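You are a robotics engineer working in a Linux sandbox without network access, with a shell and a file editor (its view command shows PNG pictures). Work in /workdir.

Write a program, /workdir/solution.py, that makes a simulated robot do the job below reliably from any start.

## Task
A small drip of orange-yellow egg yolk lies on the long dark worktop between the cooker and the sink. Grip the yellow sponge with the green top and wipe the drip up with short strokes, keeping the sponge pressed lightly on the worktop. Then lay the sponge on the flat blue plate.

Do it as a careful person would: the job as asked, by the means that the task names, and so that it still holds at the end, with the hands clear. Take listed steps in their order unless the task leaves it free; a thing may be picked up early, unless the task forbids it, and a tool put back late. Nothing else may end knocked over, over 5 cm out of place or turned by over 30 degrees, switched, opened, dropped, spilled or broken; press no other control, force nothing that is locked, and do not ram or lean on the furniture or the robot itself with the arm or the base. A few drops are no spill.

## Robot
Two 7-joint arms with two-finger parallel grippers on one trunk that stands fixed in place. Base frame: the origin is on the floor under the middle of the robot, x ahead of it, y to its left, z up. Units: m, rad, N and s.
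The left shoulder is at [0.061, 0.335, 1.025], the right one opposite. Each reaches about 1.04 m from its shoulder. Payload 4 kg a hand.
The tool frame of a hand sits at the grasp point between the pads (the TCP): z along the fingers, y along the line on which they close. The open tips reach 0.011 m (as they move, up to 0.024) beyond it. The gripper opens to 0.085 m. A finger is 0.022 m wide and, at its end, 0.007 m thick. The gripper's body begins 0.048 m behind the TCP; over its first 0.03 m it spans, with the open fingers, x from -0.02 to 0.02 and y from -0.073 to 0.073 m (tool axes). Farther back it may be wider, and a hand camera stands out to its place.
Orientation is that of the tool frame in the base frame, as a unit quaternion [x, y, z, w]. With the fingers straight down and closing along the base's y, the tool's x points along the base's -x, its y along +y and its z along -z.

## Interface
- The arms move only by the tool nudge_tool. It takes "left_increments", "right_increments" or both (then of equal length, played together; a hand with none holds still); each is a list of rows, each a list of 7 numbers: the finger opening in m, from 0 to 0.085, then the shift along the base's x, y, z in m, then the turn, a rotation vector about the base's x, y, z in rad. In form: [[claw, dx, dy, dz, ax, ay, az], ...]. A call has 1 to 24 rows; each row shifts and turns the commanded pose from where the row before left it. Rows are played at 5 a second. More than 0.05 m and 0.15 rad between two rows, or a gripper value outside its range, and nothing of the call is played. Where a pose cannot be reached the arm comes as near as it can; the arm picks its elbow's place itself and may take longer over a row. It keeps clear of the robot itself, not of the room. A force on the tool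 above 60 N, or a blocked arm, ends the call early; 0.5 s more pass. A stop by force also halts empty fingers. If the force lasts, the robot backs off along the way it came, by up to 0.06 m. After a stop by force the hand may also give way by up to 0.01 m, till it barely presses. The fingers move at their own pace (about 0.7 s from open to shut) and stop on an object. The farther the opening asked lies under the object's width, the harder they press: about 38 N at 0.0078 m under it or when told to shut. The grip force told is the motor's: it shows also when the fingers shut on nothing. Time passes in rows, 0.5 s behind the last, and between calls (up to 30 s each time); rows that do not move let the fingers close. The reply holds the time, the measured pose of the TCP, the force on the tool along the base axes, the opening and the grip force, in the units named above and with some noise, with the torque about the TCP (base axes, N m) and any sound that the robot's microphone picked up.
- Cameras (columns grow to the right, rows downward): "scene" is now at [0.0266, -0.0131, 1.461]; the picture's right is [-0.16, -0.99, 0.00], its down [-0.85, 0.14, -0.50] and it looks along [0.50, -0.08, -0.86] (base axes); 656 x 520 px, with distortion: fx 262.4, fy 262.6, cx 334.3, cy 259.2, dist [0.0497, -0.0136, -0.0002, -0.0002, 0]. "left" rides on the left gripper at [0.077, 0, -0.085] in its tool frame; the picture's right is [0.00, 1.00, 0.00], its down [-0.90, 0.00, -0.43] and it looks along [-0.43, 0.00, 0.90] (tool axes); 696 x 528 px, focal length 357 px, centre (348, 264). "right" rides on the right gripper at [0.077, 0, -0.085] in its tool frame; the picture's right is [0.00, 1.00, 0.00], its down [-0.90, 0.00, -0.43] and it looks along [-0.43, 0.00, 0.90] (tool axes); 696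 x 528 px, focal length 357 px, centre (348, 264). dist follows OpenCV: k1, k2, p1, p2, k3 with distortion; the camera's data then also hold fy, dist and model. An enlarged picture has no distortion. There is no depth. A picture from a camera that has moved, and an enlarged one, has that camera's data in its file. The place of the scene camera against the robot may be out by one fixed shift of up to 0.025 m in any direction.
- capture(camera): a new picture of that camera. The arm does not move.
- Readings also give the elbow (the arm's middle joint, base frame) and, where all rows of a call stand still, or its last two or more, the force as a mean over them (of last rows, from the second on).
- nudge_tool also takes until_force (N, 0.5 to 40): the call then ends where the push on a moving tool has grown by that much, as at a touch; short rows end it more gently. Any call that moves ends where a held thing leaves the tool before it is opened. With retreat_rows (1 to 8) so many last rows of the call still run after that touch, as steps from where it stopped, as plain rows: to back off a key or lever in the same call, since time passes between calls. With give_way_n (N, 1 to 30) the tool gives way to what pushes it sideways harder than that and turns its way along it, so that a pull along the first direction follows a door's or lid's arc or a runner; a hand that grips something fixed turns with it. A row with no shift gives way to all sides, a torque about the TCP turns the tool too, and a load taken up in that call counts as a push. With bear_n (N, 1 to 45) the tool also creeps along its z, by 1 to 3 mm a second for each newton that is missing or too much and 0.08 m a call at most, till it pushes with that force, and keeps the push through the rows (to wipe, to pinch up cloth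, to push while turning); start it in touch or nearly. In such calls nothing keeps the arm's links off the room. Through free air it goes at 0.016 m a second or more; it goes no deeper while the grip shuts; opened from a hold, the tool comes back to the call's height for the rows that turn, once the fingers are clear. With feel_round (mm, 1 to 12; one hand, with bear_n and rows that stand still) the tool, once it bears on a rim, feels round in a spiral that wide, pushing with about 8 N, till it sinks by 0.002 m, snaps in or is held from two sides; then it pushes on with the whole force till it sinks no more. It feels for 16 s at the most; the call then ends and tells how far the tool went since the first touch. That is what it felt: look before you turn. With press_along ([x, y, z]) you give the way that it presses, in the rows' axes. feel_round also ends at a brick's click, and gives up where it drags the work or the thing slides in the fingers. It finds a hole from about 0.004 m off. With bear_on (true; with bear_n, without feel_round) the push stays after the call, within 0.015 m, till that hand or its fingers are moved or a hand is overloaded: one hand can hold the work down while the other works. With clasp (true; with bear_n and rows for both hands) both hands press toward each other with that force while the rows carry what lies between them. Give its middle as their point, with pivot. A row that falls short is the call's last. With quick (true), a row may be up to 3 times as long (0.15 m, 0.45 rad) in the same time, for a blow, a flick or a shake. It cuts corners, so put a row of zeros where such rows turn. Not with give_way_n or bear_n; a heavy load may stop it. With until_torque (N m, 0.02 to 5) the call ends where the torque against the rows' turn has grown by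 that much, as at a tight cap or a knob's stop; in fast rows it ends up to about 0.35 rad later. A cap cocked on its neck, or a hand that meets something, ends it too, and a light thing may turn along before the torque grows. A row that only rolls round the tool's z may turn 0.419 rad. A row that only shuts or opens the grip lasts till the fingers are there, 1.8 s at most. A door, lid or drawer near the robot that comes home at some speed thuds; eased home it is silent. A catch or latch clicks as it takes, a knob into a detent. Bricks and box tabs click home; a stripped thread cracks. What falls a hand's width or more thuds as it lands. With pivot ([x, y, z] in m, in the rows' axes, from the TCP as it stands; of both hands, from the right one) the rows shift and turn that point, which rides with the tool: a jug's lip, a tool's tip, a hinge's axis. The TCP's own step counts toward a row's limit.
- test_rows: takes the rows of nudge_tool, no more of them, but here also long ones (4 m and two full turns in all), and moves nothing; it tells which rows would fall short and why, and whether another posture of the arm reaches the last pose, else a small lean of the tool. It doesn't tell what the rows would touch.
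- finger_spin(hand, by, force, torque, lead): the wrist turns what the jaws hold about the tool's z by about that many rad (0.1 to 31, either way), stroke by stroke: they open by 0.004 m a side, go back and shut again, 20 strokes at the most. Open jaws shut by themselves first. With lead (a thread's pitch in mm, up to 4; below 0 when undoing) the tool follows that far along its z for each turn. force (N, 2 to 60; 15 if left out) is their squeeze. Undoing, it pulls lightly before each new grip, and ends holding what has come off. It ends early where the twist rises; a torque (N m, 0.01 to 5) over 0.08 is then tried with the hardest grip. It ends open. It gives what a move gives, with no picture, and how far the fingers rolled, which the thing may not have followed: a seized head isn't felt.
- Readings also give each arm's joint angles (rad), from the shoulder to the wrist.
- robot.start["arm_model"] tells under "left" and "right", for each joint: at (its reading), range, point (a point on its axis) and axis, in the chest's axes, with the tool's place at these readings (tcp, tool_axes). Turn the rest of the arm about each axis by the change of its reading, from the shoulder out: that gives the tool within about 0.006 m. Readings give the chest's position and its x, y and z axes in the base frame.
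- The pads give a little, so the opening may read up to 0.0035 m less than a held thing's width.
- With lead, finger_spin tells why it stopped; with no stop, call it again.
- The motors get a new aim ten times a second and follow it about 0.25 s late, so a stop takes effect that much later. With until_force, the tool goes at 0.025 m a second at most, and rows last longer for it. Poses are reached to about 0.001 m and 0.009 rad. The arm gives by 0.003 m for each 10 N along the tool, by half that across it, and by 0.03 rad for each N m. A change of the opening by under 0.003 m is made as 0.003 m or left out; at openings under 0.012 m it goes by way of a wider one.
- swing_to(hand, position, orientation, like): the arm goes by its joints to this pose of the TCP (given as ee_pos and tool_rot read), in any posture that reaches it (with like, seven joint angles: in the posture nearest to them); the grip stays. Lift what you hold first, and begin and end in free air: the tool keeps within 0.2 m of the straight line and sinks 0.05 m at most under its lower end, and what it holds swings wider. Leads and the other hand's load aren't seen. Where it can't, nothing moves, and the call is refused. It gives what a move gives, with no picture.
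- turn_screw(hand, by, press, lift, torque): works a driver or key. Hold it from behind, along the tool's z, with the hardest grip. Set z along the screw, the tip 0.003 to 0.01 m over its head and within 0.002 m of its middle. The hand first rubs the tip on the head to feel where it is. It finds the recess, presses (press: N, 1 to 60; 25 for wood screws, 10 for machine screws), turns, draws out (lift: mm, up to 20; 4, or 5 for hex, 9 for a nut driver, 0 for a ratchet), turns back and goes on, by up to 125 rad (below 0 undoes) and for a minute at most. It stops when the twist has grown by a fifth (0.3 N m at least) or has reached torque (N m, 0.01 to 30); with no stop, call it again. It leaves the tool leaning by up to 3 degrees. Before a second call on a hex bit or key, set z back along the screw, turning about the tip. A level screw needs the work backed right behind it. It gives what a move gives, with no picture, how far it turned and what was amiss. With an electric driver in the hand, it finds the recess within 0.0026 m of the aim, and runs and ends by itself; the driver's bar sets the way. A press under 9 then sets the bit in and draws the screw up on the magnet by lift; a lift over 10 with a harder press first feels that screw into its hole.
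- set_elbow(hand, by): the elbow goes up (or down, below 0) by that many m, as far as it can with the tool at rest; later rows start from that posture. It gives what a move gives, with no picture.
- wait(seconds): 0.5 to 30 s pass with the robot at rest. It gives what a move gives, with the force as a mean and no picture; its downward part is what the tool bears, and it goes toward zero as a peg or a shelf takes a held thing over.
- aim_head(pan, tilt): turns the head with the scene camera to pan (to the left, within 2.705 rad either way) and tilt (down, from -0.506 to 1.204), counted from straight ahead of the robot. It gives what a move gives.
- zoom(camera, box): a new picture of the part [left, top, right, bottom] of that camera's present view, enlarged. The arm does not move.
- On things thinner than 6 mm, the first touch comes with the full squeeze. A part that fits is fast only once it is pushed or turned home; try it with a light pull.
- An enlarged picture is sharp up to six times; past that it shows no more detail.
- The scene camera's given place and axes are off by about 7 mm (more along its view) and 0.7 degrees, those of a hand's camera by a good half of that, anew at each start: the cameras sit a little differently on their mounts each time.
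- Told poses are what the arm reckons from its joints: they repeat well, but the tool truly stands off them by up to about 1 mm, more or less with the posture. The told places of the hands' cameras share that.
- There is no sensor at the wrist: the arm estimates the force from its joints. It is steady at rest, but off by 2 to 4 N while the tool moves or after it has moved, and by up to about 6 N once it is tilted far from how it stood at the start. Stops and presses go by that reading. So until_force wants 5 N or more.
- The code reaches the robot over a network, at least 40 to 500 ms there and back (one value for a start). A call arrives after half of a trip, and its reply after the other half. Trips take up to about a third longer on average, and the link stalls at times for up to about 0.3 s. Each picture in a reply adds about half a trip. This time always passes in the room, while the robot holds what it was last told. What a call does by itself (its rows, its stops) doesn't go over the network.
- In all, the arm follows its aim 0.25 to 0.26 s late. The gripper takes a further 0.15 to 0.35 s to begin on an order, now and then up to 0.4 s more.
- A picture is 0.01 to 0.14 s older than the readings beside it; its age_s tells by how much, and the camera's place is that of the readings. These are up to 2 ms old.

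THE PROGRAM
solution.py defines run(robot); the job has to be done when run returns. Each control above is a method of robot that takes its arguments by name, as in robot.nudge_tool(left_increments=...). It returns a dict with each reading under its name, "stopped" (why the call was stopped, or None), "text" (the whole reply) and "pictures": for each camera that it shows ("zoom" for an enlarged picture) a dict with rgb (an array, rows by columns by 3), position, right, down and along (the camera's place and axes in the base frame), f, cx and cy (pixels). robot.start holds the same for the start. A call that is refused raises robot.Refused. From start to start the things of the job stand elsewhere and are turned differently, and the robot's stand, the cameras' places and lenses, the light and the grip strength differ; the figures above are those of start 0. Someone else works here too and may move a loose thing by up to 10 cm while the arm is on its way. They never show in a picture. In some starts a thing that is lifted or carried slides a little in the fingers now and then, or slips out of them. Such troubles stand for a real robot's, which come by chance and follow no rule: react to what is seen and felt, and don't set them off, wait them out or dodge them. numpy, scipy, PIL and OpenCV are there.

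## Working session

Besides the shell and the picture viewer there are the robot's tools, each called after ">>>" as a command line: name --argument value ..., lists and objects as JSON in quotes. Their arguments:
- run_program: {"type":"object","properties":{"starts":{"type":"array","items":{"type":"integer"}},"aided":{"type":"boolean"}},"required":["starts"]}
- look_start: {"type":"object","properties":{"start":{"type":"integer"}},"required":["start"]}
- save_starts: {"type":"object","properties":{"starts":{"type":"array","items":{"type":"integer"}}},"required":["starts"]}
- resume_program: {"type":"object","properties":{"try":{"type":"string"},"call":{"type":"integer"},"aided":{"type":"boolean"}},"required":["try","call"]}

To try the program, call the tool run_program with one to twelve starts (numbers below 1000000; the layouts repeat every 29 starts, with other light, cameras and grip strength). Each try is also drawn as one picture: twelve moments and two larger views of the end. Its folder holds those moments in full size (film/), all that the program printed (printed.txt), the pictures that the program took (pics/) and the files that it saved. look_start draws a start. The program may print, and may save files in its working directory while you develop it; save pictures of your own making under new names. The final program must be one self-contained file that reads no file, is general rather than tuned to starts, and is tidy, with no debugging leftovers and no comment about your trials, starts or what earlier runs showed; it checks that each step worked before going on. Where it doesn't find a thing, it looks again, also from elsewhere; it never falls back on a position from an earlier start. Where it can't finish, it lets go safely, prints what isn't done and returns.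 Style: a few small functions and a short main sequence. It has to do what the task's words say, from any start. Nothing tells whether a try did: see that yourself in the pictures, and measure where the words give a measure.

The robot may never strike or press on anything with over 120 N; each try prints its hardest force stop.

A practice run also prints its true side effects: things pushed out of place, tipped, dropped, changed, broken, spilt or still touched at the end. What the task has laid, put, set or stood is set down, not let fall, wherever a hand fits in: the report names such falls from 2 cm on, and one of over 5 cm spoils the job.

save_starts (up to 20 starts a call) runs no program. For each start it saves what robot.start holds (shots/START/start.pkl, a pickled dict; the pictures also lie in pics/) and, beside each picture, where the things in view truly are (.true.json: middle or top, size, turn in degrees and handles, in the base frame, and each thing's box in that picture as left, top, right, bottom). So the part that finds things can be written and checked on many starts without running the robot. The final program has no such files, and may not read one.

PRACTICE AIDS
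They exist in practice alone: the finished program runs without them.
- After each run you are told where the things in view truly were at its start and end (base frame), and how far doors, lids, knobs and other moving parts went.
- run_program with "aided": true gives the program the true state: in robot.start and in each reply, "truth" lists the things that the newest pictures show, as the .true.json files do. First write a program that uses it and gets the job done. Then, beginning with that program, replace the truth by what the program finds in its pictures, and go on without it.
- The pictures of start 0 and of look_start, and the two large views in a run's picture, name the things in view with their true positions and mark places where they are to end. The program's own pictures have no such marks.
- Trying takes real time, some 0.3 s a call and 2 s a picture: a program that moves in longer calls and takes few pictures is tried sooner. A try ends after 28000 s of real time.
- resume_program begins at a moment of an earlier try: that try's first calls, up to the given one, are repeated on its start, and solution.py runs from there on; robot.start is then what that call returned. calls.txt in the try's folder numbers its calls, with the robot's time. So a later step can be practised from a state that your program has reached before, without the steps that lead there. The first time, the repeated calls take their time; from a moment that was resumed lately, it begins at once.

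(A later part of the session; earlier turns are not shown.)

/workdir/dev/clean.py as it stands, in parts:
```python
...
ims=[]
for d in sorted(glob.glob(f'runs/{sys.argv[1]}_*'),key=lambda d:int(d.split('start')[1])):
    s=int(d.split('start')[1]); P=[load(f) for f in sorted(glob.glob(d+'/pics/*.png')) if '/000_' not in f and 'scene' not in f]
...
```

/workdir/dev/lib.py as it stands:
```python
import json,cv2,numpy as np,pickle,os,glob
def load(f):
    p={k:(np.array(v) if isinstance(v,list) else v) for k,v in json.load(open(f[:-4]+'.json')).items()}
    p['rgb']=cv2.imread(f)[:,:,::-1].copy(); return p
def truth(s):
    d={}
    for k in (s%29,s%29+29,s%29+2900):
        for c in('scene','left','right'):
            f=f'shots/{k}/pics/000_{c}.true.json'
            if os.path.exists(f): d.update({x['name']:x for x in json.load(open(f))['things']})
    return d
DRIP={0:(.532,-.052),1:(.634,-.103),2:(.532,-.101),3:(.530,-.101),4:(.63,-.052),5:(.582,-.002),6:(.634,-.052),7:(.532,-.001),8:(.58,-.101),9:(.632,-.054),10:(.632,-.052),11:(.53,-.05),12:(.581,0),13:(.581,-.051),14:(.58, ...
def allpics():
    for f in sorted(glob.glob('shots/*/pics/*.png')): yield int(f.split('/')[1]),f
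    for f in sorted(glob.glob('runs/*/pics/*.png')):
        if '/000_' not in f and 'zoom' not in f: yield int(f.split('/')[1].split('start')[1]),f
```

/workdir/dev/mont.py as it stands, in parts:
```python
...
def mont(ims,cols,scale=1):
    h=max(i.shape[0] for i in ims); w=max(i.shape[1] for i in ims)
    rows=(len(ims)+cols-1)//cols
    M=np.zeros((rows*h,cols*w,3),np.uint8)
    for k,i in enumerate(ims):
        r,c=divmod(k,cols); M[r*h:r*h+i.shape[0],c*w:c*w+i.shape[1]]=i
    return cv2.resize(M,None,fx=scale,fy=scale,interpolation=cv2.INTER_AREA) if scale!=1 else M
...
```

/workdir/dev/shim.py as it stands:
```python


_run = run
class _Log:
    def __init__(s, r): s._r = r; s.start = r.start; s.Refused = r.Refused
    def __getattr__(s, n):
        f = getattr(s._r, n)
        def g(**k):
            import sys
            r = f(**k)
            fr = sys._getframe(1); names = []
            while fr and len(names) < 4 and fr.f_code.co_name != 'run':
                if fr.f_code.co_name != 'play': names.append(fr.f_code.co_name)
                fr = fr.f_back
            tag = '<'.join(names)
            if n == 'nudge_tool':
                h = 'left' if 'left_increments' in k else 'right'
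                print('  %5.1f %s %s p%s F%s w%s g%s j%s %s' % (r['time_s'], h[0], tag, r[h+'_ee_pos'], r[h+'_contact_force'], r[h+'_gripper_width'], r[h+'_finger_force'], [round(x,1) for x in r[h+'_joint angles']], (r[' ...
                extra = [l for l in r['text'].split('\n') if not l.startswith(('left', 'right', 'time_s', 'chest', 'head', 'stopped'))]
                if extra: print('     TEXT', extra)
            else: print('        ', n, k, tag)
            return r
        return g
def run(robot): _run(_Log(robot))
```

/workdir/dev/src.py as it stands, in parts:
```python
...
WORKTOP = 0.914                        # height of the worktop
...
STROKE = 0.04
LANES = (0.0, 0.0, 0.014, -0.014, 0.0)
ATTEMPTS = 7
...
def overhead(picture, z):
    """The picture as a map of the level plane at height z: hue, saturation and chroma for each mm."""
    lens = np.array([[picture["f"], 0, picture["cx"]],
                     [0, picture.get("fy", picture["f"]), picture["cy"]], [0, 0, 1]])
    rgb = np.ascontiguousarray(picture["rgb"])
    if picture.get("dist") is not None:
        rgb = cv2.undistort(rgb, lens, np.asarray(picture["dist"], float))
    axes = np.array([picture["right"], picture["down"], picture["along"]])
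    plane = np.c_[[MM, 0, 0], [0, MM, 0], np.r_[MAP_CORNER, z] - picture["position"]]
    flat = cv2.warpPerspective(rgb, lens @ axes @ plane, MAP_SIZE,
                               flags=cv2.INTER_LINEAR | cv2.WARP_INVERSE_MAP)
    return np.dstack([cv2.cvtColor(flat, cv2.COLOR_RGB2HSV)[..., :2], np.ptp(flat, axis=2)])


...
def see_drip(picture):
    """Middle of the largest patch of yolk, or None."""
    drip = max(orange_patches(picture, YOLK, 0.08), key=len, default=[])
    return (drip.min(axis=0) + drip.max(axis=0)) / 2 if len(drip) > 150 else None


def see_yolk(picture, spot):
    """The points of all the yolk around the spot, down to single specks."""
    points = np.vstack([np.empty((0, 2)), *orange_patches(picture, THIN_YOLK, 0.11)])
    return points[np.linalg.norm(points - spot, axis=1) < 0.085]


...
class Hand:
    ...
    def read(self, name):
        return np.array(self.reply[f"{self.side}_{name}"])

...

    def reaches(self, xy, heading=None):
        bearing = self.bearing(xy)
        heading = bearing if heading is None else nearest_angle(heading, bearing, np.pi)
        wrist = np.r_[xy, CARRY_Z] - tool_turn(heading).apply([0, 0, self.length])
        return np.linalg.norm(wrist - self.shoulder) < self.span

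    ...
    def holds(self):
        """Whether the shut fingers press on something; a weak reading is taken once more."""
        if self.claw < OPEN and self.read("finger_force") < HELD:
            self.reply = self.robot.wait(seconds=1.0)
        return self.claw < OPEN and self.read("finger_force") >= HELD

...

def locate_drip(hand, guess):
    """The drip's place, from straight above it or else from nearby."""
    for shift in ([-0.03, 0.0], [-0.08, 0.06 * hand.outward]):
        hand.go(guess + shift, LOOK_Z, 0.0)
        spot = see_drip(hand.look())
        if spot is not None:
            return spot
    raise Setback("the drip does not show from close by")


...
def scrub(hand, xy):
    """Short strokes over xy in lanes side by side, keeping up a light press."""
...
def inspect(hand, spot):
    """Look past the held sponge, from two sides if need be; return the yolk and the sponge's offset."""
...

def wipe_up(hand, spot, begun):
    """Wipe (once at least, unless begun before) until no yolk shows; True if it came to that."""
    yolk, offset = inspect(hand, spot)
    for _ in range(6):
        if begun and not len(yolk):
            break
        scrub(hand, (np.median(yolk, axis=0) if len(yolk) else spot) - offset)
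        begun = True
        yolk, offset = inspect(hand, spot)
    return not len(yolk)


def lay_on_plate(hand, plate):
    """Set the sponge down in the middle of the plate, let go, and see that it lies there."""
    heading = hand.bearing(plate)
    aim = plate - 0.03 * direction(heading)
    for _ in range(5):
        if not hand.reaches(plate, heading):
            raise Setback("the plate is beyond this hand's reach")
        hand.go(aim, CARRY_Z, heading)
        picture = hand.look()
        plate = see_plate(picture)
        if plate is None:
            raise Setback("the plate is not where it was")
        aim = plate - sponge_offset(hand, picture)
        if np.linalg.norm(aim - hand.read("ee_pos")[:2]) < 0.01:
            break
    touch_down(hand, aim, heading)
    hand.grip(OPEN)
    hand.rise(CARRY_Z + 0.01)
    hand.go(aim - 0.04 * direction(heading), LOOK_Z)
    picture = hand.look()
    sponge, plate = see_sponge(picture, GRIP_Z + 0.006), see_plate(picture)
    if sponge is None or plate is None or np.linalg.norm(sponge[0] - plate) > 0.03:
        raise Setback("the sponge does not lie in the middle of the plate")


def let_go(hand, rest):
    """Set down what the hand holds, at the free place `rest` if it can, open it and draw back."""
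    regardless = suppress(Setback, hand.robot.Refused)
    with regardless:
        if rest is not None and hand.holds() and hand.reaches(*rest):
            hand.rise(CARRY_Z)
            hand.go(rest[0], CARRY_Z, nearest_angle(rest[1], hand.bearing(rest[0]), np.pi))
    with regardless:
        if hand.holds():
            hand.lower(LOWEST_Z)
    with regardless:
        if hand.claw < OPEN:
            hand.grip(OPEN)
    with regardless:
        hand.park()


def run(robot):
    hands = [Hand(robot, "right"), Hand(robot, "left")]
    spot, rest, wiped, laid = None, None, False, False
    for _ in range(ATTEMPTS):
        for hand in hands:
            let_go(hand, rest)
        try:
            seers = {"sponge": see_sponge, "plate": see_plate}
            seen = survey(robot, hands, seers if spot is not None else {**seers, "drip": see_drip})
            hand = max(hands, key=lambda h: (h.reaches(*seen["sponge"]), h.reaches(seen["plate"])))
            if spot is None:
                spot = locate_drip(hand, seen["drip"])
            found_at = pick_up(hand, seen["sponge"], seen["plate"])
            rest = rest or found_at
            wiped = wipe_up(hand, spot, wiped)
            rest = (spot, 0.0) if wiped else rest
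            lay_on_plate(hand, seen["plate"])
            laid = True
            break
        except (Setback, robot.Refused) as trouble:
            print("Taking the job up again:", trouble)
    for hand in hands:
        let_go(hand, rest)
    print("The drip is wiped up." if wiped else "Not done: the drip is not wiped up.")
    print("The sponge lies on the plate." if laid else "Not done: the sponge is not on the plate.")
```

View /workdir/dev/m0.png

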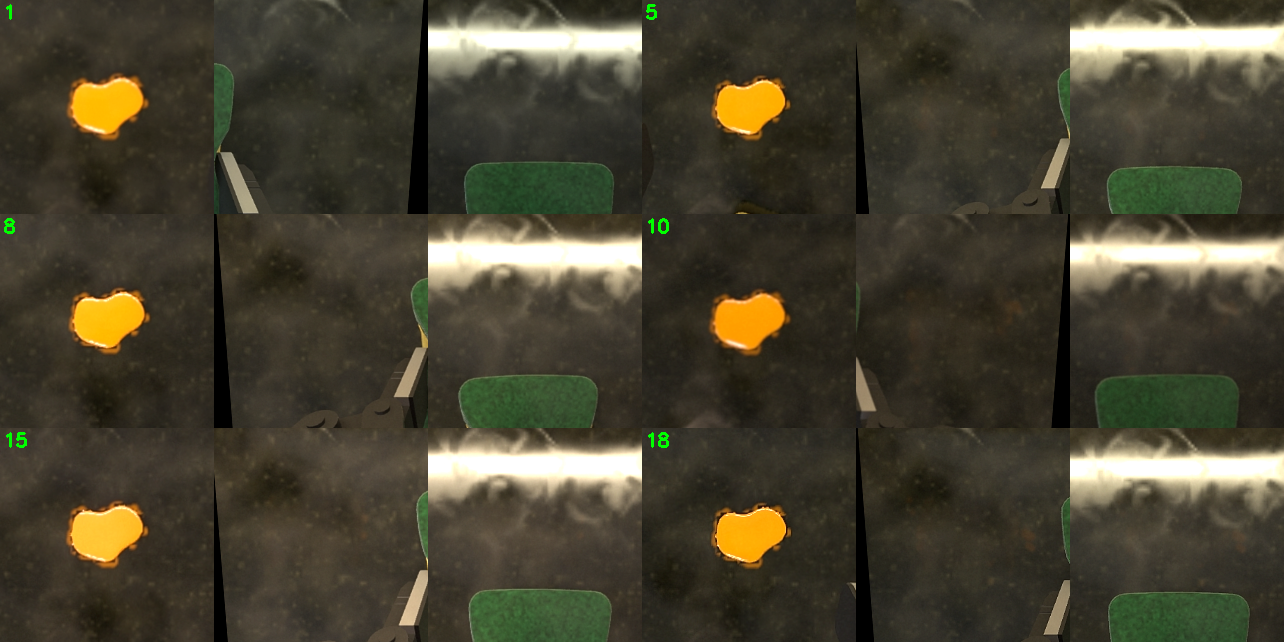

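```bash
cd /workdir && python3 - <<'E'
s=open('dev/src.py').read()
s=s.replace('''    def reaches(self, xy, heading=None):
        bearing = self.bearing(xy)''','''    def spare_reach(self, xy, heading=None):
        """How much farther the arm could stretch with the tool at xy; below 0 it falls short."""
        bearing = self.bearing(xy)''')
s=s.replace("return np.linalg.norm(wrist - self.shoulder) < self.span","return self.span - np.linalg.norm(wrist - self.shoulder)")
s=s.replace("if not hand.reaches(plate, heading):","if hand.spare_reach(plate) < 0:")
s=s.replace("hand.holds() and hand.reaches(*rest):","hand.holds() and hand.spare_reach(*rest) > 0:")
s=s.replace('''hand = max(hands, key=lambda h: (h.reaches(*seen["sponge"]), h.reaches(seen["plate"])))''','''hand = choose_hand(hands, seen["sponge"], seen["plate"])''')
s=s.replace('''def locate_drip(''','''def choose_hand(hands, sponge, plate):
    """A hand that reaches the sponge well; of two such, the one that serves best for the plate too."""
    def merit(hand):
        to_sponge = hand.spare_reach(*sponge)
        return min(to_sponge, 0.03), min(to_sponge, hand.spare_reach(plate))
    return max(hands, key=merit)


def locate_drip(''')
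old=s[s.index('def wipe_up('):s.index('def lay_on_plate(')]
s=s.replace(old,'''def wipe_up(hand, spot):
    """Wipe until no yolk shows, and once more for a film too thin to show; True if it ends clean."""
    yolk, offset = inspect(hand, spot)
    for _ in range(6):
        looked_clean = not len(yolk)
        scrub(hand, (spot if looked_clean else np.median(yolk, axis=0)) - offset)
        yolk, offset = inspect(hand, spot)
        if looked_clean and not len(yolk):
            break
    return not len(yolk)


''')
s=s.replace("wiped = wipe_up(hand, spot, wiped)","wiped = wiped or wipe_up(hand, spot)")
s=s.replace("LANES = (0.0, 0.0, 0.014, -0.014, 0.0)","LANES = (0.0, 0.0, 0.018, 0.0, -0.018, 0.0)")
open('dev/src.py','w').write(s)
t=open('dev/shim.py').read()
t=t.replace("_run = run\n","_run = run\n_logf = open('log.txt', 'w')\n_print = print\ndef _lp(*a):\n    _print(*a, file=_logf); _logf.flush()\ndef print(*a):\n    _print(*a); _lp('##', *a)\n")
t=t.replace("print('  %5.1f","_lp('  %5.1f").replace("if extra: print(","if extra: _lp(").replace("else: print(","else: _lp(")
open('dev/shim.py','w').write(t)
E
cat dev/shim.py | head -12; cat dev/src.py dev/shim.py > solution.py; python3 -c "import ast;ast.parse(open('solution.py').read())"; grep -n "reaches" dev/src.py
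```

```text
_run = run
_logf = open('log.txt', 'w')
_print = print
def _lp(*a):
    _print(*a, file=_logf); _logf.flush()
def print(*a):
    _print(*a); _lp('##', *a)
class _Log:
    def __init__(s, r): s._r = r; s.start = r.start; s.Refused = r.Refused
    def __getattr__(s, n):
251:    """A hand that reaches the sponge well; of two such, the one that serves best for the plate too."""
```

>>> run_program --starts '[37,12,14,3,4,6,7,9,11,13,16,17]'

```text
start 37: the program ran to its end; ended at 219 s after 100 calls; force stops 0; side effects: none; picture: runs/007_start37/film.png
truly, at the start (base frame, m): sponge middle [0.56, -0.4, 0.93]; side plate middle [0.551, 0.335, 0.924], turned -174.0 degrees; bread slice middle [0.787, 0.067, 0.938]; drawer cabinet top drawer middle [0.648, 0.249, 0.782], slid to 0.0 (shut 0.0, open 0.4); egg middle [0.762, -0.288, 0.94], turned 101.0 degrees
truly, at the end (base frame, m): sponge middle [0.545, 0.336, 0.936]; side plate middle [0.551, 0.335, 0.924], turned -174.0 degrees; front right burner knob middle [0.55, 0.618, 0.901], turned to 0.0 degrees (shut 0.0, open 300.0); rear right burner knob middle [0.55, 0.707, 0.901], turned to 0.0 degrees (shut 0.0, open 300.0); oven dial middle [0.539, 0.815, 0.899], turned to 0.0 degrees (shut 0.0, open 280.0); mug middle [0.77, -0.55, 0.961], turned -120.0 degrees; wide cabinet drawer middle [0.644, -0.453, 0.781], slid to 0.0 (shut 0.0, open 0.4)
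truly, parts that move: drawer cabinet top drawer slides from 0 (shut) to 400 (open) mm: 0 at the start, 0 to 0 on the way, 0 at the end; wide cabinet drawer slides from 0 (shut) to 400 (open) mm: 0 at the start, 0 to 0 on the way, 0 at the end; front right burner knob turns from 0 (shut) to 300 (open) degrees: 0 at the start, 0 to 0 on the way, 0 at the end; rear right burner knob turns from 0 (shut) to 300 (open) degrees: 0 at the start, 0 to 0 on the way, 0 at the end; oven dial turns from 0 (shut) to 280 (open) degrees: 0 at the start, 0 to 0 on the way, 0 at the end; cane syrup bottle flip lid turns from 0 (shut) to 150 (open) degrees: -0 at the start, -0 to -0 on the way, -0 at the end; dial turns from 0 (shut) to 355 (open) degrees: 0 at the start, 0 to 0 on the way, 0 at the end; drawer cabinet middle drawer slides from 0 (shut) to 400 (open) mm: 0 at the start, 0 to 0 on the way, 0 at the end
Taking the job up again: the plate is beyond this hand's reach
The drip is wiped up.
The sponge lies on the plate.

start 12: the program ran to its end; ended at 151 s after 70 calls; force stops 0; side effects: none; picture: runs/007_start12/film.png
truly, at the start (base frame, m): sponge middle [0.474, -0.188, 0.93]; side plate middle [0.522, 0.465, 0.924], turned 8.0 degrees; egg middle [0.762, -0.188, 0.94], turned 101.0 degrees; pasta bowl middle [0.79, -0.18, 0.936], turned -90.0 degrees; egg middle [0.808, -0.149, 0.94], turned -128.0 degrees; egg middle [0.807, -0.199, 0.94], turned -110.0 degrees; bread slice middle [0.788, 0.034, 0.938]; wide cabinet drawer middle [0.645, -0.353, 0.781], slid to 0.0 (shut 0.0, open 0.4)
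truly, at the end (base frame, m): sponge middle [0.524, 0.464, 0.936]; side plate middle [0.522, 0.465, 0.924], turned 8.0 degrees; front right burner knob middle [0.55, 0.718, 0.901], turned to 0.0 degrees (shut 0.0, open 300.0); rear right burner knob middle [0.55, 0.807, 0.901], turned to 0.0 degrees (shut 0.0, open 300.0); mug middle [0.77, -0.45, 0.961], turned -120.0 degrees; mug middle [0.8, -0.57, 0.961], turned -145.0 degrees
truly, parts that move: wide cabinet drawer slides from 0 (shut) to 400 (open) mm: 0 at the start, 0 to 0 on the way, 0 at the end; front right burner knob turns from 0 (shut) to 300 (open) degrees: 0 at the start, 0 to 0 on the way, 0 at the end; rear right burner knob turns from 0 (shut) to 300 (open) degrees: 0 at the start, 0 to 0 on the way, 0 at the end; cane syrup bottle flip lid turns from 0 (shut) to 150 (open) degrees: -0 at the start, -0 to -0 on the way, -0 at the end; drawer cabinet top drawer slides from 0 (shut) to 400 (open) mm: 0 at the start, 0 to 0 on the way, 0 at the end; drawer cabinet middle drawer slides from 0 (shut) to 400 (open) mm: 0 at the start, 0 to 0 on the way, 0 at the end
The drip is wiped up.
The sponge lies on the plate.

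start 14: the program ran to its end; ended at 169 s after 70 calls; force stops 0; side effects: none; picture: runs/007_start14/film.png
truly, at the start (base frame, m): sponge middle [0.458, -0.262, 0.93]; side plate middle [0.557, 0.415, 0.924], turned -87.0 degrees; egg middle [0.762, -0.238, 0.94], turned 101.0 degrees; bread slice middle [0.788, -0.016, 0.938]; pasta bowl middle [0.79, -0.23, 0.936], turned -90.0 degrees; egg middle [0.808, -0.199, 0.94], turned -128.0 degrees; egg middle [0.807, -0.249, 0.94], turned -110.0 degrees; wooden board middle [0.785, 0.05, 0.922], turned -90.0 degrees
truly, at the end (base frame, m): sponge middle [0.545, 0.416, 0.936]; side plate middle [0.557, 0.415, 0.924], turned -87.0 degrees; front right burner knob middle [0.55, 0.668, 0.901], turned to 0.0 degrees (shut 0.0, open 300.0); mug middle [0.77, -0.5, 0.961], turned -120.0 degrees; wide cabinet drawer middle [0.645, -0.403, 0.781], slid to 0.0 (shut 0.0, open 0.4); mug middle [0.8, -0.62, 0.961], turned -145.0 degrees
truly, parts that move: wide cabinet drawer slides from 0 (shut) to 400 (open) mm: 0 at the start, 0 to 0 on the way, 0 at the end; front right burner knob turns from 0 (shut) to 300 (open) degrees: 0 at the start, 0 to 0 on the way, 0 at the end; rear right burner knob turns from 0 (shut) to 300 (open) degrees: 0 at the start, 0 to 0 on the way, 0 at the end; oven dial turns from 0 (shut) to 280 (open) degrees: 0 at the start, 0 to 0 on the way, 0 at the end; drawer cabinet top drawer slides from 0 (shut) to 400 (open) mm: 0 at the start, 0 to 0 on the way, 0 at the end; cane syrup bottle flip lid turns from 0 (shut) to 150 (open) degrees: -0 at the start, -0 to -0 on the way, -0 at the end; drawer cabinet middle drawer slides from 0 (shut) to 400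 (open) mm: 0 at the start, 0 to 0 on the way, 0 at the end
The drip is wiped up.
The sponge lies on the plate.

start 3: the program ran to its end; ended at 154 s after 70 calls; force stops 0; side effects: none; picture: runs/007_start3/film.png
truly, at the start (base frame, m): sponge middle [0.433, -0.223, 0.93]; side plate middle [0.478, 0.345, 0.924], turned -26.0 degrees; egg middle [0.712, -0.288, 0.94], turned 101.0 degrees; pasta bowl middle [0.74, -0.28, 0.936], turned -90.0 degrees; egg middle [0.758, -0.249, 0.94], turned -128.0 degrees; egg middle [0.757, -0.299, 0.94], turned -110.0 degrees; bread slice middle [0.738, -0.066, 0.938]; wooden board middle [0.735, 0.0, 0.922], turned -90.0 degrees
truly, at the end (base frame, m): sponge middle [0.473, 0.344, 0.936]; side plate middle [0.478, 0.345, 0.924], turned -26.0 degrees; front right burner knob middle [0.5, 0.618, 0.901], turned to 0.0 degrees (shut 0.0, open 300.0); rear right burner knob middle [0.5, 0.707, 0.901], turned to 0.0 degrees (shut 0.0, open 300.0); oven dial middle [0.489, 0.815, 0.899], turned to 0.0 degrees (shut 0.0, open 280.0); mug middle [0.72, -0.55, 0.961], turned -120.0 degrees; wide cabinet drawer middle [0.594, -0.453, 0.781], slid to 0.0 (shut 0.0, open 0.4); egg middle [0.712, -0.288, 0.94], turned 101.0 degrees
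truly, parts that move: wide cabinet drawer slides from 0 (shut) to 400 (open) mm: 0 at the start, 0 to 0 on the way, 0 at the end; front right burner knob turns from 0 (shut) to 300 (open) degrees: 0 at the start, 0 to 0 on the way, 0 at the end; rear right burner knob turns from 0 (shut) to 300 (open) degrees: 0 at the start, 0 to 0 on the way, 0 at the end; oven dial turns from 0 (shut) to 280 (open) degrees: 0 at the start, 0 to 0 on the way, 0 at the end; cane syrup bottle flip lid turns from 0 (shut) to 150 (open) degrees: -0 at the start, -0 to -0 on the way, -0 at the end; drawer cabinet top drawer slides from 0 (shut) to 400 (open) mm: 0 at the start, 0 to 0 on the way, 0 at the end; drawer cabinet middle drawer slides from 0 (shut) to 400 (open) mm: 0 at the start, 0 to 0 on the way, 0 at the end
The drip is wiped up.
The sponge lies on the plate.

start 4: the program ran to its end; ended at 158 s after 68 calls; force stops 0; side effects: none; picture: runs/007_start4/film.png
truly, at the start (base frame, m): sponge middle [0.521, -0.193, 0.93]; side plate middle [0.572, 0.284, 0.924], turned 125.0 degrees; egg middle [0.812, -0.238, 0.94], turned 101.0 degrees
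truly, at the end (base frame, m): sponge middle [0.563, 0.286, 0.936]; side plate middle [0.572, 0.284, 0.924], turned 125.0 degrees; front right burner knob middle [0.6, 0.668, 0.901], turned to 0.0 degrees (shut 0.0, open 300.0); rear right burner knob middle [0.6, 0.757, 0.901], turned to 0.0 degrees (shut 0.0, open 300.0); oven dial middle [0.589, 0.865, 0.899], turned to 0.0 degrees (shut 0.0, open 280.0)
truly, parts that move: wide cabinet drawer slides from 0 (shut) to 400 (open) mm: 0 at the start, 0 to 0 on the way, 0 at the end; front right burner knob turns from 0 (shut) to 300 (open) degrees: 0 at the start, 0 to 0 on the way, 0 at the end; rear right burner knob turns from 0 (shut) to 300 (open) degrees: 0 at the start, 0 to 0 on the way, 0 at the end; oven dial turns from 0 (shut) to 280 (open) degrees: 0 at the start, 0 to 0 on the way, 0 at the end; cane syrup bottle flip lid turns from 0 (shut) to 150 (open) degrees: -0 at the start, -0 to -0 on the way, -0 at the end; drawer cabinet top drawer slides from 0 (shut) to 400 (open) mm: 0 at the start, 0 to 0 on the way, 0 at the end; drawer cabinet middle drawer slides from 0 (shut) to 400 (open) mm: 0 at the start, 0 to 0 on the way, 0 at the end
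The drip is wiped up.
The sponge lies on the plate.

start 6: the program ran to its end; ended at 168 s after 70 calls; force stops 0; side effects: none; picture: runs/007_start6/film.png
truly, at the start (base frame, m): sponge middle [0.576, -0.36, 0.93]; side plate middle [0.572, 0.168, 0.924], turned 73.0 degrees
truly, at the end (base frame, m): sponge middle [0.57, 0.165, 0.936]; side plate middle [0.572, 0.168, 0.924], turned 73.0 degrees; front right burner knob middle [0.6, 0.668, 0.901], turned to 0.0 degrees (shut 0.0, open 300.0); rear right burner knob middle [0.6, 0.757, 0.901], turned to 0.0 degrees (shut 0.0, open 300.0)
truly, parts that move: front right burner knob turns from 0 (shut) to 300 (open) degrees: 0 at the start, 0 to 0 on the way, 0 at the end; rear right burner knob turns from 0 (shut) to 300 (open) degrees: 0 at the start, 0 to 0 on the way, 0 at the end; cane syrup bottle flip lid turns from 0 (shut) to 150 (open) degrees: -0 at the start, -0 to -0 on the way, -0 at the end; drawer cabinet top drawer slides from 0 (shut) to 400 (open) mm: 0 at the start, 0 to 0 on the way, 0 at the end; wide cabinet drawer slides from 0 (shut) to 400 (open) mm: 0 at the start, 0 to 0 on the way, 0 at the end; drawer cabinet middle drawer slides from 0 (shut) to 400 (open) mm: 0 at the start, 0 to 0 on the way, 0 at the end
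The drip is wiped up.
The sponge lies on the plate.

start 7: the program ran to its end; ended at 122 s after 59 calls; force stops 0; side effects: none; picture: runs/007_start7/film.png
truly, at the start (base frame, m): sponge middle [0.55, -0.26, 0.93]; side plate middle [0.465, 0.261, 0.924], turned -19.0 degrees; egg middle [0.712, -0.188, 0.94], turned 101.0 degrees; pasta bowl middle [0.74, -0.18, 0.936], turned -90.0 degrees; egg middle [0.757, -0.199, 0.94], turned -110.0 degrees; egg middle [0.758, -0.149, 0.94], turned -128.0 degrees; wide cabinet drawer middle [0.594, -0.353, 0.781], slid to 0.0 (shut 0.0, open 0.4); bread slice middle [0.738, 0.034, 0.938]; mug middle [0.72, -0.45, 0.961], turned -120.0 degrees
truly, at the end (base frame, m): sponge middle [0.462, 0.259, 0.936]; side plate middle [0.465, 0.261, 0.924], turned -19.0 degrees; front right burner knob middle [0.5, 0.718, 0.901], turned to 0.0 degrees (shut 0.0, open 300.0); rear right burner knob middle [0.5, 0.807, 0.901], turned to 0.0 degrees (shut 0.0, open 300.0); mug middle [0.72, -0.45, 0.961], turned -120.0 degrees; mug middle [0.75, -0.57, 0.961], turned -145.0 degrees; dinner plate middle [0.765, 0.48, 0.926], turned -90.0 degrees; wide cabinet drawer middle [0.594, -0.353, 0.781], slid to 0.0 (shut 0.0, open 0.4); drawer cabinet top drawer middle [0.599, 0.349, 0.782], slid to 0.0 (shut 0.0, open 0.4)
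truly, parts that move: wide cabinet drawer slides from 0 (shut) to 400 (open) mm: 0 at the start, 0 to 0 on the way, 0 at the end; front right burner knob turns from 0 (shut) to 300 (open) degrees: 0 at the start, 0 to 0 on the way, 0 at the end; drawer cabinet top drawer slides from 0 (shut) to 400 (open) mm: 0 at the start, 0 to 0 on the way, 0 at the end; rear right burner knob turns from 0 (shut) to 300 (open) degrees: 0 at the start, 0 to 0 on the way, 0 at the end; cane syrup bottle flip lid turns from 0 (shut) to 150 (open) degrees: -0 at the start, -0 to -0 on the way, -0 at the end; dial turns from 0 (shut) to 355 (open) degrees: 0 at the start, 0 to 0 on the way, 0 at the end; drawer cabinet middle drawer slides from 0 (shut) to 400 (open) mm: 0 at the start, 0 to 0 on the way, 0 at the end
The drip is wiped up.
The sponge lies on the plate.

start 9: the program ran to its end; ended at 126 s after 59 calls; force stops 0; side effects: none; picture: runs/007_start9/film.png
truly, at the start (base frame, m): sponge middle [0.54, -0.266, 0.93]; side plate middle [0.577, 0.259, 0.924], turned 84.0 degrees; drawer cabinet top drawer middle [0.698, 0.299, 0.782], slid to 0.0 (shut 0.0, open 0.4); bread slice middle [0.837, 0.117, 0.938]
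truly, at the end (base frame, m): sponge middle [0.581, 0.264, 0.936]; side plate middle [0.577, 0.259, 0.924], turned 84.0 degrees; front right burner knob middle [0.6, 0.668, 0.901], turned to 0.0 degrees (shut 0.0, open 300.0); rear right burner knob middle [0.6, 0.757, 0.901], turned to 0.0 degrees (shut 0.0, open 300.0); oven dial middle [0.589, 0.865, 0.899], turned to 0.0 degrees (shut 0.0, open 280.0)
truly, parts that move: drawer cabinet top drawer slides from 0 (shut) to 400 (open) mm: 0 at the start, 0 to 0 on the way, 0 at the end; front right burner knob turns from 0 (shut) to 300 (open) degrees: 0 at the start, 0 to 0 on the way, 0 at the end; rear right burner knob turns from 0 (shut) to 300 (open) degrees: 0 at the start, 0 to 0 on the way, 0 at the end; oven dial turns from 0 (shut) to 280 (open) degrees: 0 at the start, 0 to 0 on the way, 0 at the end; cane syrup bottle flip lid turns from 0 (shut) to 150 (open) degrees: -0 at the start, -0 to -0 on the way, -0 at the end; wide cabinet drawer slides from 0 (shut) to 400 (open) mm: 0 at the start, 0 to 0 on the way, 0 at the end; drawer cabinet middle drawer slides from 0 (shut) to 400 (open) mm: 0 at the start, 0 to 0 on the way, 0 at the end
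The drip is wiped up.
The sponge lies on the plate.

start 11: the program ran to its end; ended at 132 s after 59 calls; force stops 0; side effects: none; picture: runs/007_start11/film.png
truly, at the start (base frame, m): sponge middle [0.564, -0.25, 0.93]; side plate middle [0.468, 0.21, 0.924], turned 86.0 degrees; bread slice middle [0.737, 0.117, 0.938]; wooden board middle [0.735, 0.05, 0.922], turned -90.0 degrees; drawer cabinet top drawer middle [0.598, 0.299, 0.782], slid to 0.0 (shut 0.0, open 0.4); bread slice middle [0.738, -0.016, 0.938]; egg middle [0.712, -0.238, 0.94], turned 101.0 degrees
truly, at the end (base frame, m): sponge middle [0.468, 0.208, 0.936]; side plate middle [0.468, 0.21, 0.924], turned 86.0 degrees; front right burner knob middle [0.5, 0.668, 0.901], turned to 0.0 degrees (shut 0.0, open 300.0); rear right burner knob middle [0.5, 0.757, 0.901], turned to 0.0 degrees (shut 0.0, open 300.0); mug middle [0.72, -0.5, 0.961], turned -120.0 degrees; oven dial middle [0.489, 0.865, 0.899], turned to 0.0 degrees (shut 0.0, open 280.0); mug middle [0.75, -0.62, 0.961], turned -145.0 degrees; wide cabinet drawer middle [0.595, -0.403, 0.781], slid to 0.0 (shut 0.0, open 0.4); dinner plate middle [0.765, 0.43, 0.926], turned -90.0 degrees
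truly, parts that move: drawer cabinet top drawer slides from 0 (shut) to 400 (open) mm: 0 at the start, 0 to 0 on the way, 0 at the end; wide cabinet drawer slides from 0 (shut) to 400 (open) mm: 0 at the start, 0 to 0 on the way, 0 at the end; front right burner knob turns from 0 (shut) to 300 (open) degrees: 0 at the start, 0 to 0 on the way, 0 at the end; rear right burner knob turns from 0 (shut) to 300 (open) degrees: 0 at the start, 0 to 0 on the way, 0 at the end; oven dial turns from 0 (shut) to 280 (open) degrees: 0 at the start, 0 to 0 on the way, 0 at the end; cane syrup bottle flip lid turns from 0 (shut) to 150 (open) degrees: -0 at the start, -0 to -0 on the way, -0 at the end; dial turns from 0 (shut) to 355 (open) degrees: 0 at the start, 0 to 0 on the way, 0 at the end; drawer cabinet middle drawer slides from 0 (shut) to 400 (open) mm: 0 at the start, 0 to 0 on the way, 0 at the end
The drip is wiped up.
The sponge lies on the plate.

start 13: the program ran to its end; ended at 120 s after 58 calls; force stops 0; side effects: none; picture: runs/007_start13/film.png
truly, at the start (base frame, m): sponge middle [0.516, -0.229, 0.93]; side plate middle [0.517, 0.158, 0.924], turned -63.0 degrees; bread slice middle [0.787, 0.117, 0.938]; wooden board middle [0.785, 0.05, 0.922], turned -90.0 degrees; drawer cabinet top drawer middle [0.648, 0.299, 0.782], slid to 0.0 (shut 0.0, open 0.4); bread slice middle [0.788, -0.016, 0.938]
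truly, at the end (base frame, m): sponge middle [0.515, 0.158, 0.936]; side plate middle [0.517, 0.158, 0.924], turned -63.0 degrees; front right burner knob middle [0.55, 0.668, 0.901], turned to 0.0 degrees (shut 0.0, open 300.0); rear right burner knob middle [0.55, 0.757, 0.901], turned to 0.0 degrees (shut 0.0, open 300.0); oven dial middle [0.539, 0.865, 0.899], turned to 0.0 degrees (shut 0.0, open 280.0); mug middle [0.77, -0.5, 0.961], turned -120.0 degrees; mug middle [0.8, -0.62, 0.961], turned -145.0 degrees; wide cabinet drawer middle [0.645, -0.403, 0.781], slid to 0.0 (shut 0.0, open 0.4)
truly, parts that move: drawer cabinet top drawer slides from 0 (shut) to 400 (open) mm: 0 at the start, 0 to 0 on the way, 0 at the end; wide cabinet drawer slides from 0 (shut) to 400 (open) mm: 0 at the start, 0 to 0 on the way, 0 at the end; front right burner knob turns from 0 (shut) to 300 (open) degrees: 0 at the start, 0 to 0 on the way, 0 at the end; rear right burner knob turns from 0 (shut) to 300 (open) degrees: 0 at the start, 0 to 0 on the way, 0 at the end; oven dial turns from 0 (shut) to 280 (open) degrees: 0 at the start, 0 to 0 on the way, 0 at the end; cane syrup bottle flip lid turns from 0 (shut) to 150 (open) degrees: -0 at the start, -0 to -0 on the way, -0 at the end; drawer cabinet middle drawer slides from 0 (shut) to 400 (open) mm: 0 at the start, 0 to 0 on the way, 0 at the end
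The drip is wiped up.
The sponge lies on the plate.

start 16: the program ran to its end; ended at 128 s after 59 calls; force stops 0; side effects: none; picture: runs/007_start16/film.png
truly, at the start (base frame, m): sponge middle [0.498, -0.151, 0.93]; side plate middle [0.503, 0.201, 0.924], turned 80.0 degrees; drawer cabinet top drawer middle [0.648, 0.299, 0.782], slid to 0.0 (shut 0.0, open 0.4); bread slice middle [0.787, 0.117, 0.938]; egg middle [0.762, -0.238, 0.94], turned 101.0 degrees; wooden board middle [0.785, 0.05, 0.922], turned -90.0 degrees; pasta bowl middle [0.79, -0.23, 0.936], turned -90.0 degrees
truly, at the end (base frame, m): sponge middle [0.509, 0.205, 0.936]; side plate middle [0.503, 0.201, 0.924], turned 80.0 degrees; front right burner knob middle [0.55, 0.668, 0.901], turned to 0.0 degrees (shut 0.0, open 300.0); rear right burner knob middle [0.55, 0.757, 0.901], turned to 0.0 degrees (shut 0.0, open 300.0); oven dial middle [0.539, 0.865, 0.899], turned to 0.0 degrees (shut 0.0, open 280.0); mug middle [0.77, -0.5, 0.961], turned -120.0 degrees; wide cabinet drawer middle [0.644, -0.403, 0.781], slid to 0.0 (shut 0.0, open 0.4); mug middle [0.8, -0.62, 0.961], turned -145.0 degrees
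truly, parts that move: drawer cabinet top drawer slides from 0 (shut) to 400 (open) mm: 0 at the start, 0 to 0 on the way, 0 at the end; wide cabinet drawer slides from 0 (shut) to 400 (open) mm: 0 at the start, 0 to 0 on the way, 0 at the end; front right burner knob turns from 0 (shut) to 300 (open) degrees: 0 at the start, 0 to 0 on the way, 0 at the end; rear right burner knob turns from 0 (shut) to 300 (open) degrees: 0 at the start, 0 to 0 on the way, 0 at the end; oven dial turns from 0 (shut) to 280 (open) degrees: 0 at the start, 0 to 0 on the way, 0 at the end; cane syrup bottle flip lid turns from 0 (shut) to 150 (open) degrees: -0 at the start, -0 to -0 on the way, -0 at the end; drawer cabinet middle drawer slides from 0 (shut) to 400 (open) mm: 0 at the start, 0 to 0 on the way, 0 at the end
The drip is wiped up.
The sponge lies on the plate.

start 17: the program ran to its end; ended at 131 s after 59 calls; force stops 0; side effects: none; picture: runs/007_start17/film.png
truly, at the start (base frame, m): sponge middle [0.494, -0.338, 0.93]; side plate middle [0.514, 0.264, 0.924], turned 161.0 degrees
truly, at the end (base frame, m): sponge middle [0.515, 0.265, 0.936]; side plate middle [0.514, 0.264, 0.924], turned 161.0 degrees; front right burner knob middle [0.55, 0.718, 0.901], turned to 0.0 degrees (shut 0.0, open 300.0); rear right burner knob middle [0.55, 0.807, 0.901], turned to 0.0 degrees (shut 0.0, open 300.0); mug middle [0.77, -0.45, 0.961], turned -120.0 degrees; mug middle [0.8, -0.57, 0.961], turned -145.0 degrees
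truly, parts that move: wide cabinet drawer slides from 0 (shut) to 400 (open) mm: 0 at the start, 0 to 0 on the way, 0 at the end; front right burner knob turns from 0 (shut) to 300 (open) degrees: 0 at the start, 0 to 0 on the way, 0 at the end; rear right burner knob turns from 0 (shut) to 300 (open) degrees: 0 at the start, 0 to 0 on the way, 0 at the end; cane syrup bottle flip lid turns from 0 (shut) to 150 (open) degrees: -0 at the start, -0 to -0 on the way, -0 at the end; drawer cabinet top drawer slides from 0 (shut) to 400 (open) mm: 0 at the start, 0 to 0 on the way, 0 at the end; drawer cabinet middle drawer slides from 0 (shut) to 400 (open) mm: 0 at the start, 0 to 0 on the way, 0 at the end
The drip is wiped up.
The sponge lies on the plate.
```

```bash
cd /workdir && python3 dev/clean.py 007 && ls runs/007_start14 && python3 - <<'E'
import cv2
im=cv2.imread('dev/m0.png'); print(im.shape)
E
```

```text
3 spot [ 0.532 -0.103] inspections 4 yolk px [1688, 21, 0, 0] [0, 0]
4 spot [ 0.634 -0.049] inspections 4 yolk px [1539, 35, 0, 0] [0, 0]
6 spot [ 0.627 -0.052] inspections 4 yolk px [1595, 19, 0, 0] [0, 0]
7 spot [ 0.53  -0.002] inspections 3 yolk px [1678, 0, 0] [0, 0]
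9 spot [ 0.631 -0.053] inspections 3 yolk px [1833, 0, 0] [0, 0]
11 spot [ 0.528 -0.049] inspections 3 yolk px [1632, 0, 0] [0, 0]
12 spot [ 0.58  -0.003] inspections 4 yolk px [1701, 11, 0, 0] [0, 0]
13 spot [ 0.577 -0.048] inspections 3 yolk px [1643, 0, 0] [0, 0]
14 spot [ 0.577 -0.051] inspections 4 yolk px [1418, 14, 0, 0] [0, 0]
16 spot [ 0.583 -0.055] inspections 3 yolk px [1972, 0, 0] [0, 0]
17 spot [0.578 0.001] inspections 3 yolk px [1760, 0, 0] [0, 0]
37 spot [ 0.581 -0.101] inspections 5 yolk px [1812, 24, 14, 0, 0] [0, 0]
calls.txt
film
film.png
log.txt
pics
printed.txt
solution.py
(1284, 1284, 3)
```

View /workdir/dev/m0.png

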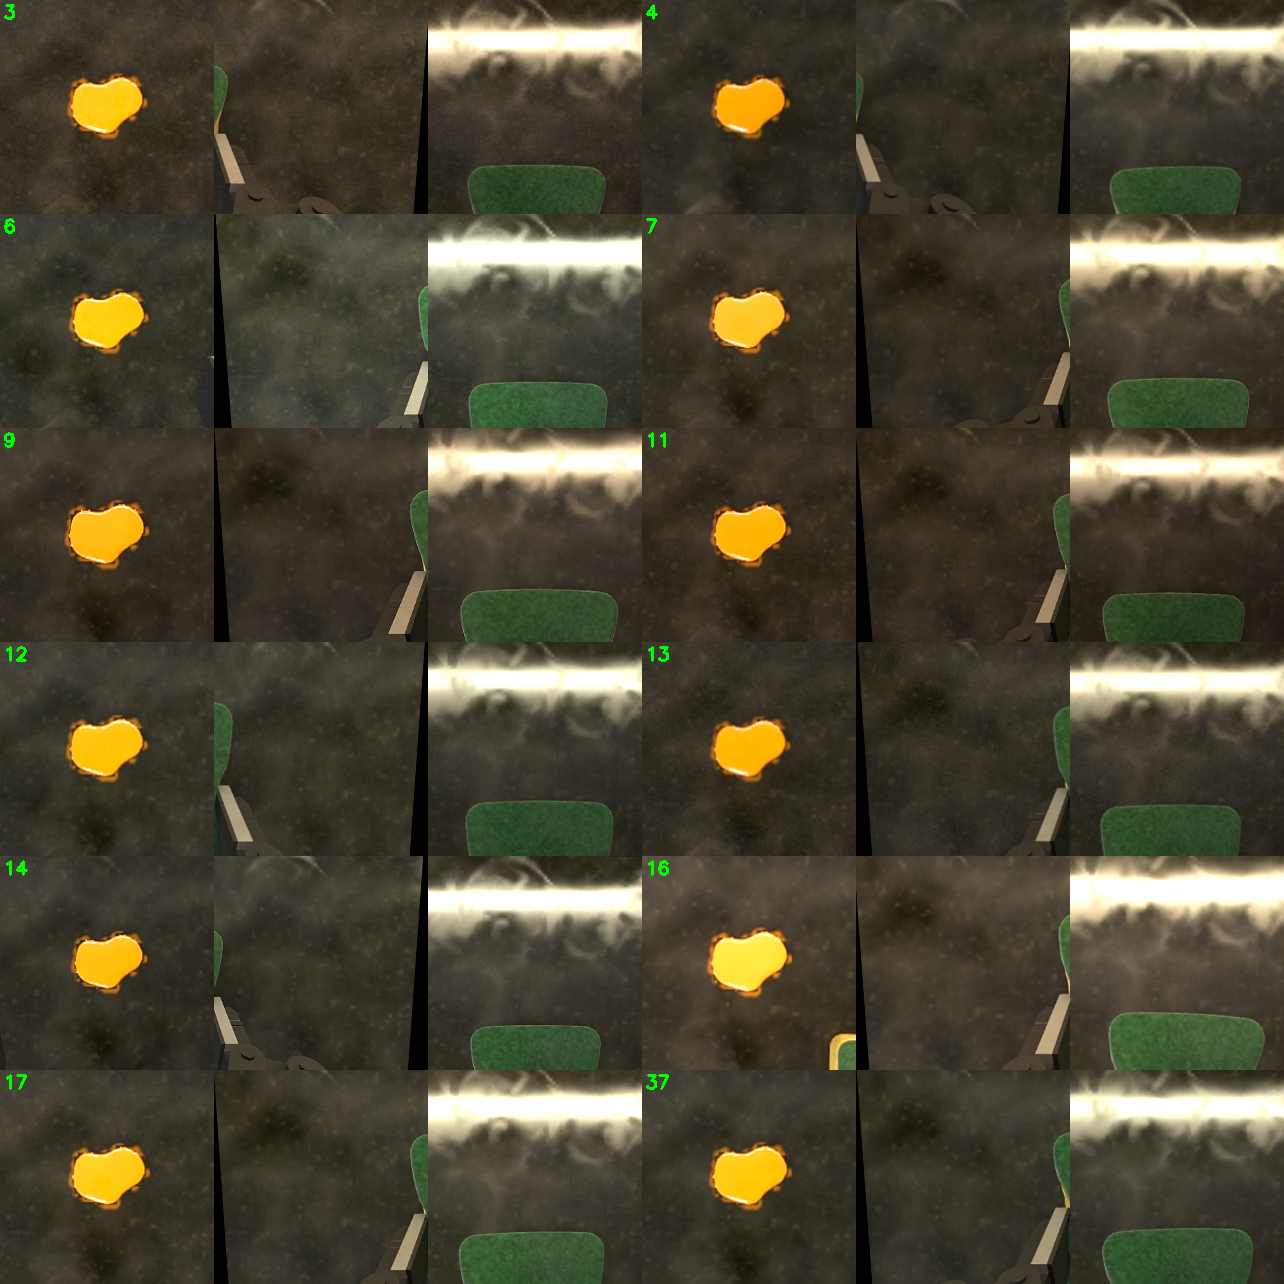

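```bash
cd /workdir && cat > dev/specks.py <<'E'
import sys,re
from lib import *
from mont import mont
from src import *
def rgbmap(p,c,r=110):
    lens=np.array([[p['f'],0,p['cx']],[0,p['f'],p['cy']],[0,0,1]]); ax=np.array([p['right'],p['down'],p['along']]); k=0.0007
    pl=np.c_[[0,-k,0],[-k,0,0],np.r_[c+r*.001,WORKTOP]-p['position']]
    return cv2.warpPerspective(p['rgb'],lens@ax@pl,(int(2*r*.001/k),)*2,flags=cv2.INTER_LINEAR|cv2.WARP_INVERSE_MAP)[:,:,::-1].copy()
ims=[]
for d in sorted(glob.glob(f'runs/{sys.argv[1]}_*'),key=lambda d:int(d.split('start')[1])):
    s=int(d.split('start')[1]); P=[load(f) for f in sorted(glob.glob(d+'/pics/*.png')) if '/000_' not in f and 'scene' not in f]
    first=next(p for p in P if see_drip(p) is not None); c=see_drip(first)
    near=lambda p,o: abs(p['position'][0]-c[0]-o[0])<.015 and abs(abs(p['position'][1]-c[1])-o[1])<.015 and abs(p['right'][0])<.05 and p['position'][2]<1.12
    a=[p for p in P if near(p,(-.016,.115))]
    for p in a[1:]:
        y=see_yolk(p,c)
        if len(y):
            print(s,len(y),(np.median(y,axis=0)-c).round(3),np.ptp(y,axis=0).round(3))
            im=np.clip(rgbmap(p,c)*1.3,0,255).astype('u1'); cv2.putText(im,str(s),(3,18),0,.6,(0,255,0),2); ims.append(im)
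cv2.imwrite('dev/m0.png',mont(ims,4))
E
python3 dev/specks.py 007
```

```text
3 21 [ 0.016 -0.045] [0.004 0.004]
4 35 [-0.004 -0.034] [0.005 0.006]
6 19 [0.055 0.027] [0.003 0.005]
12 11 [-0.064  0.029] [0.003 0.002]
14 14 [ 0.037 -0.033] [0.003 0.004]
37 24 [ 0.016 -0.036] [0.076 0.083]
37 14 [-0.057  0.043] [0.003 0.004]
```

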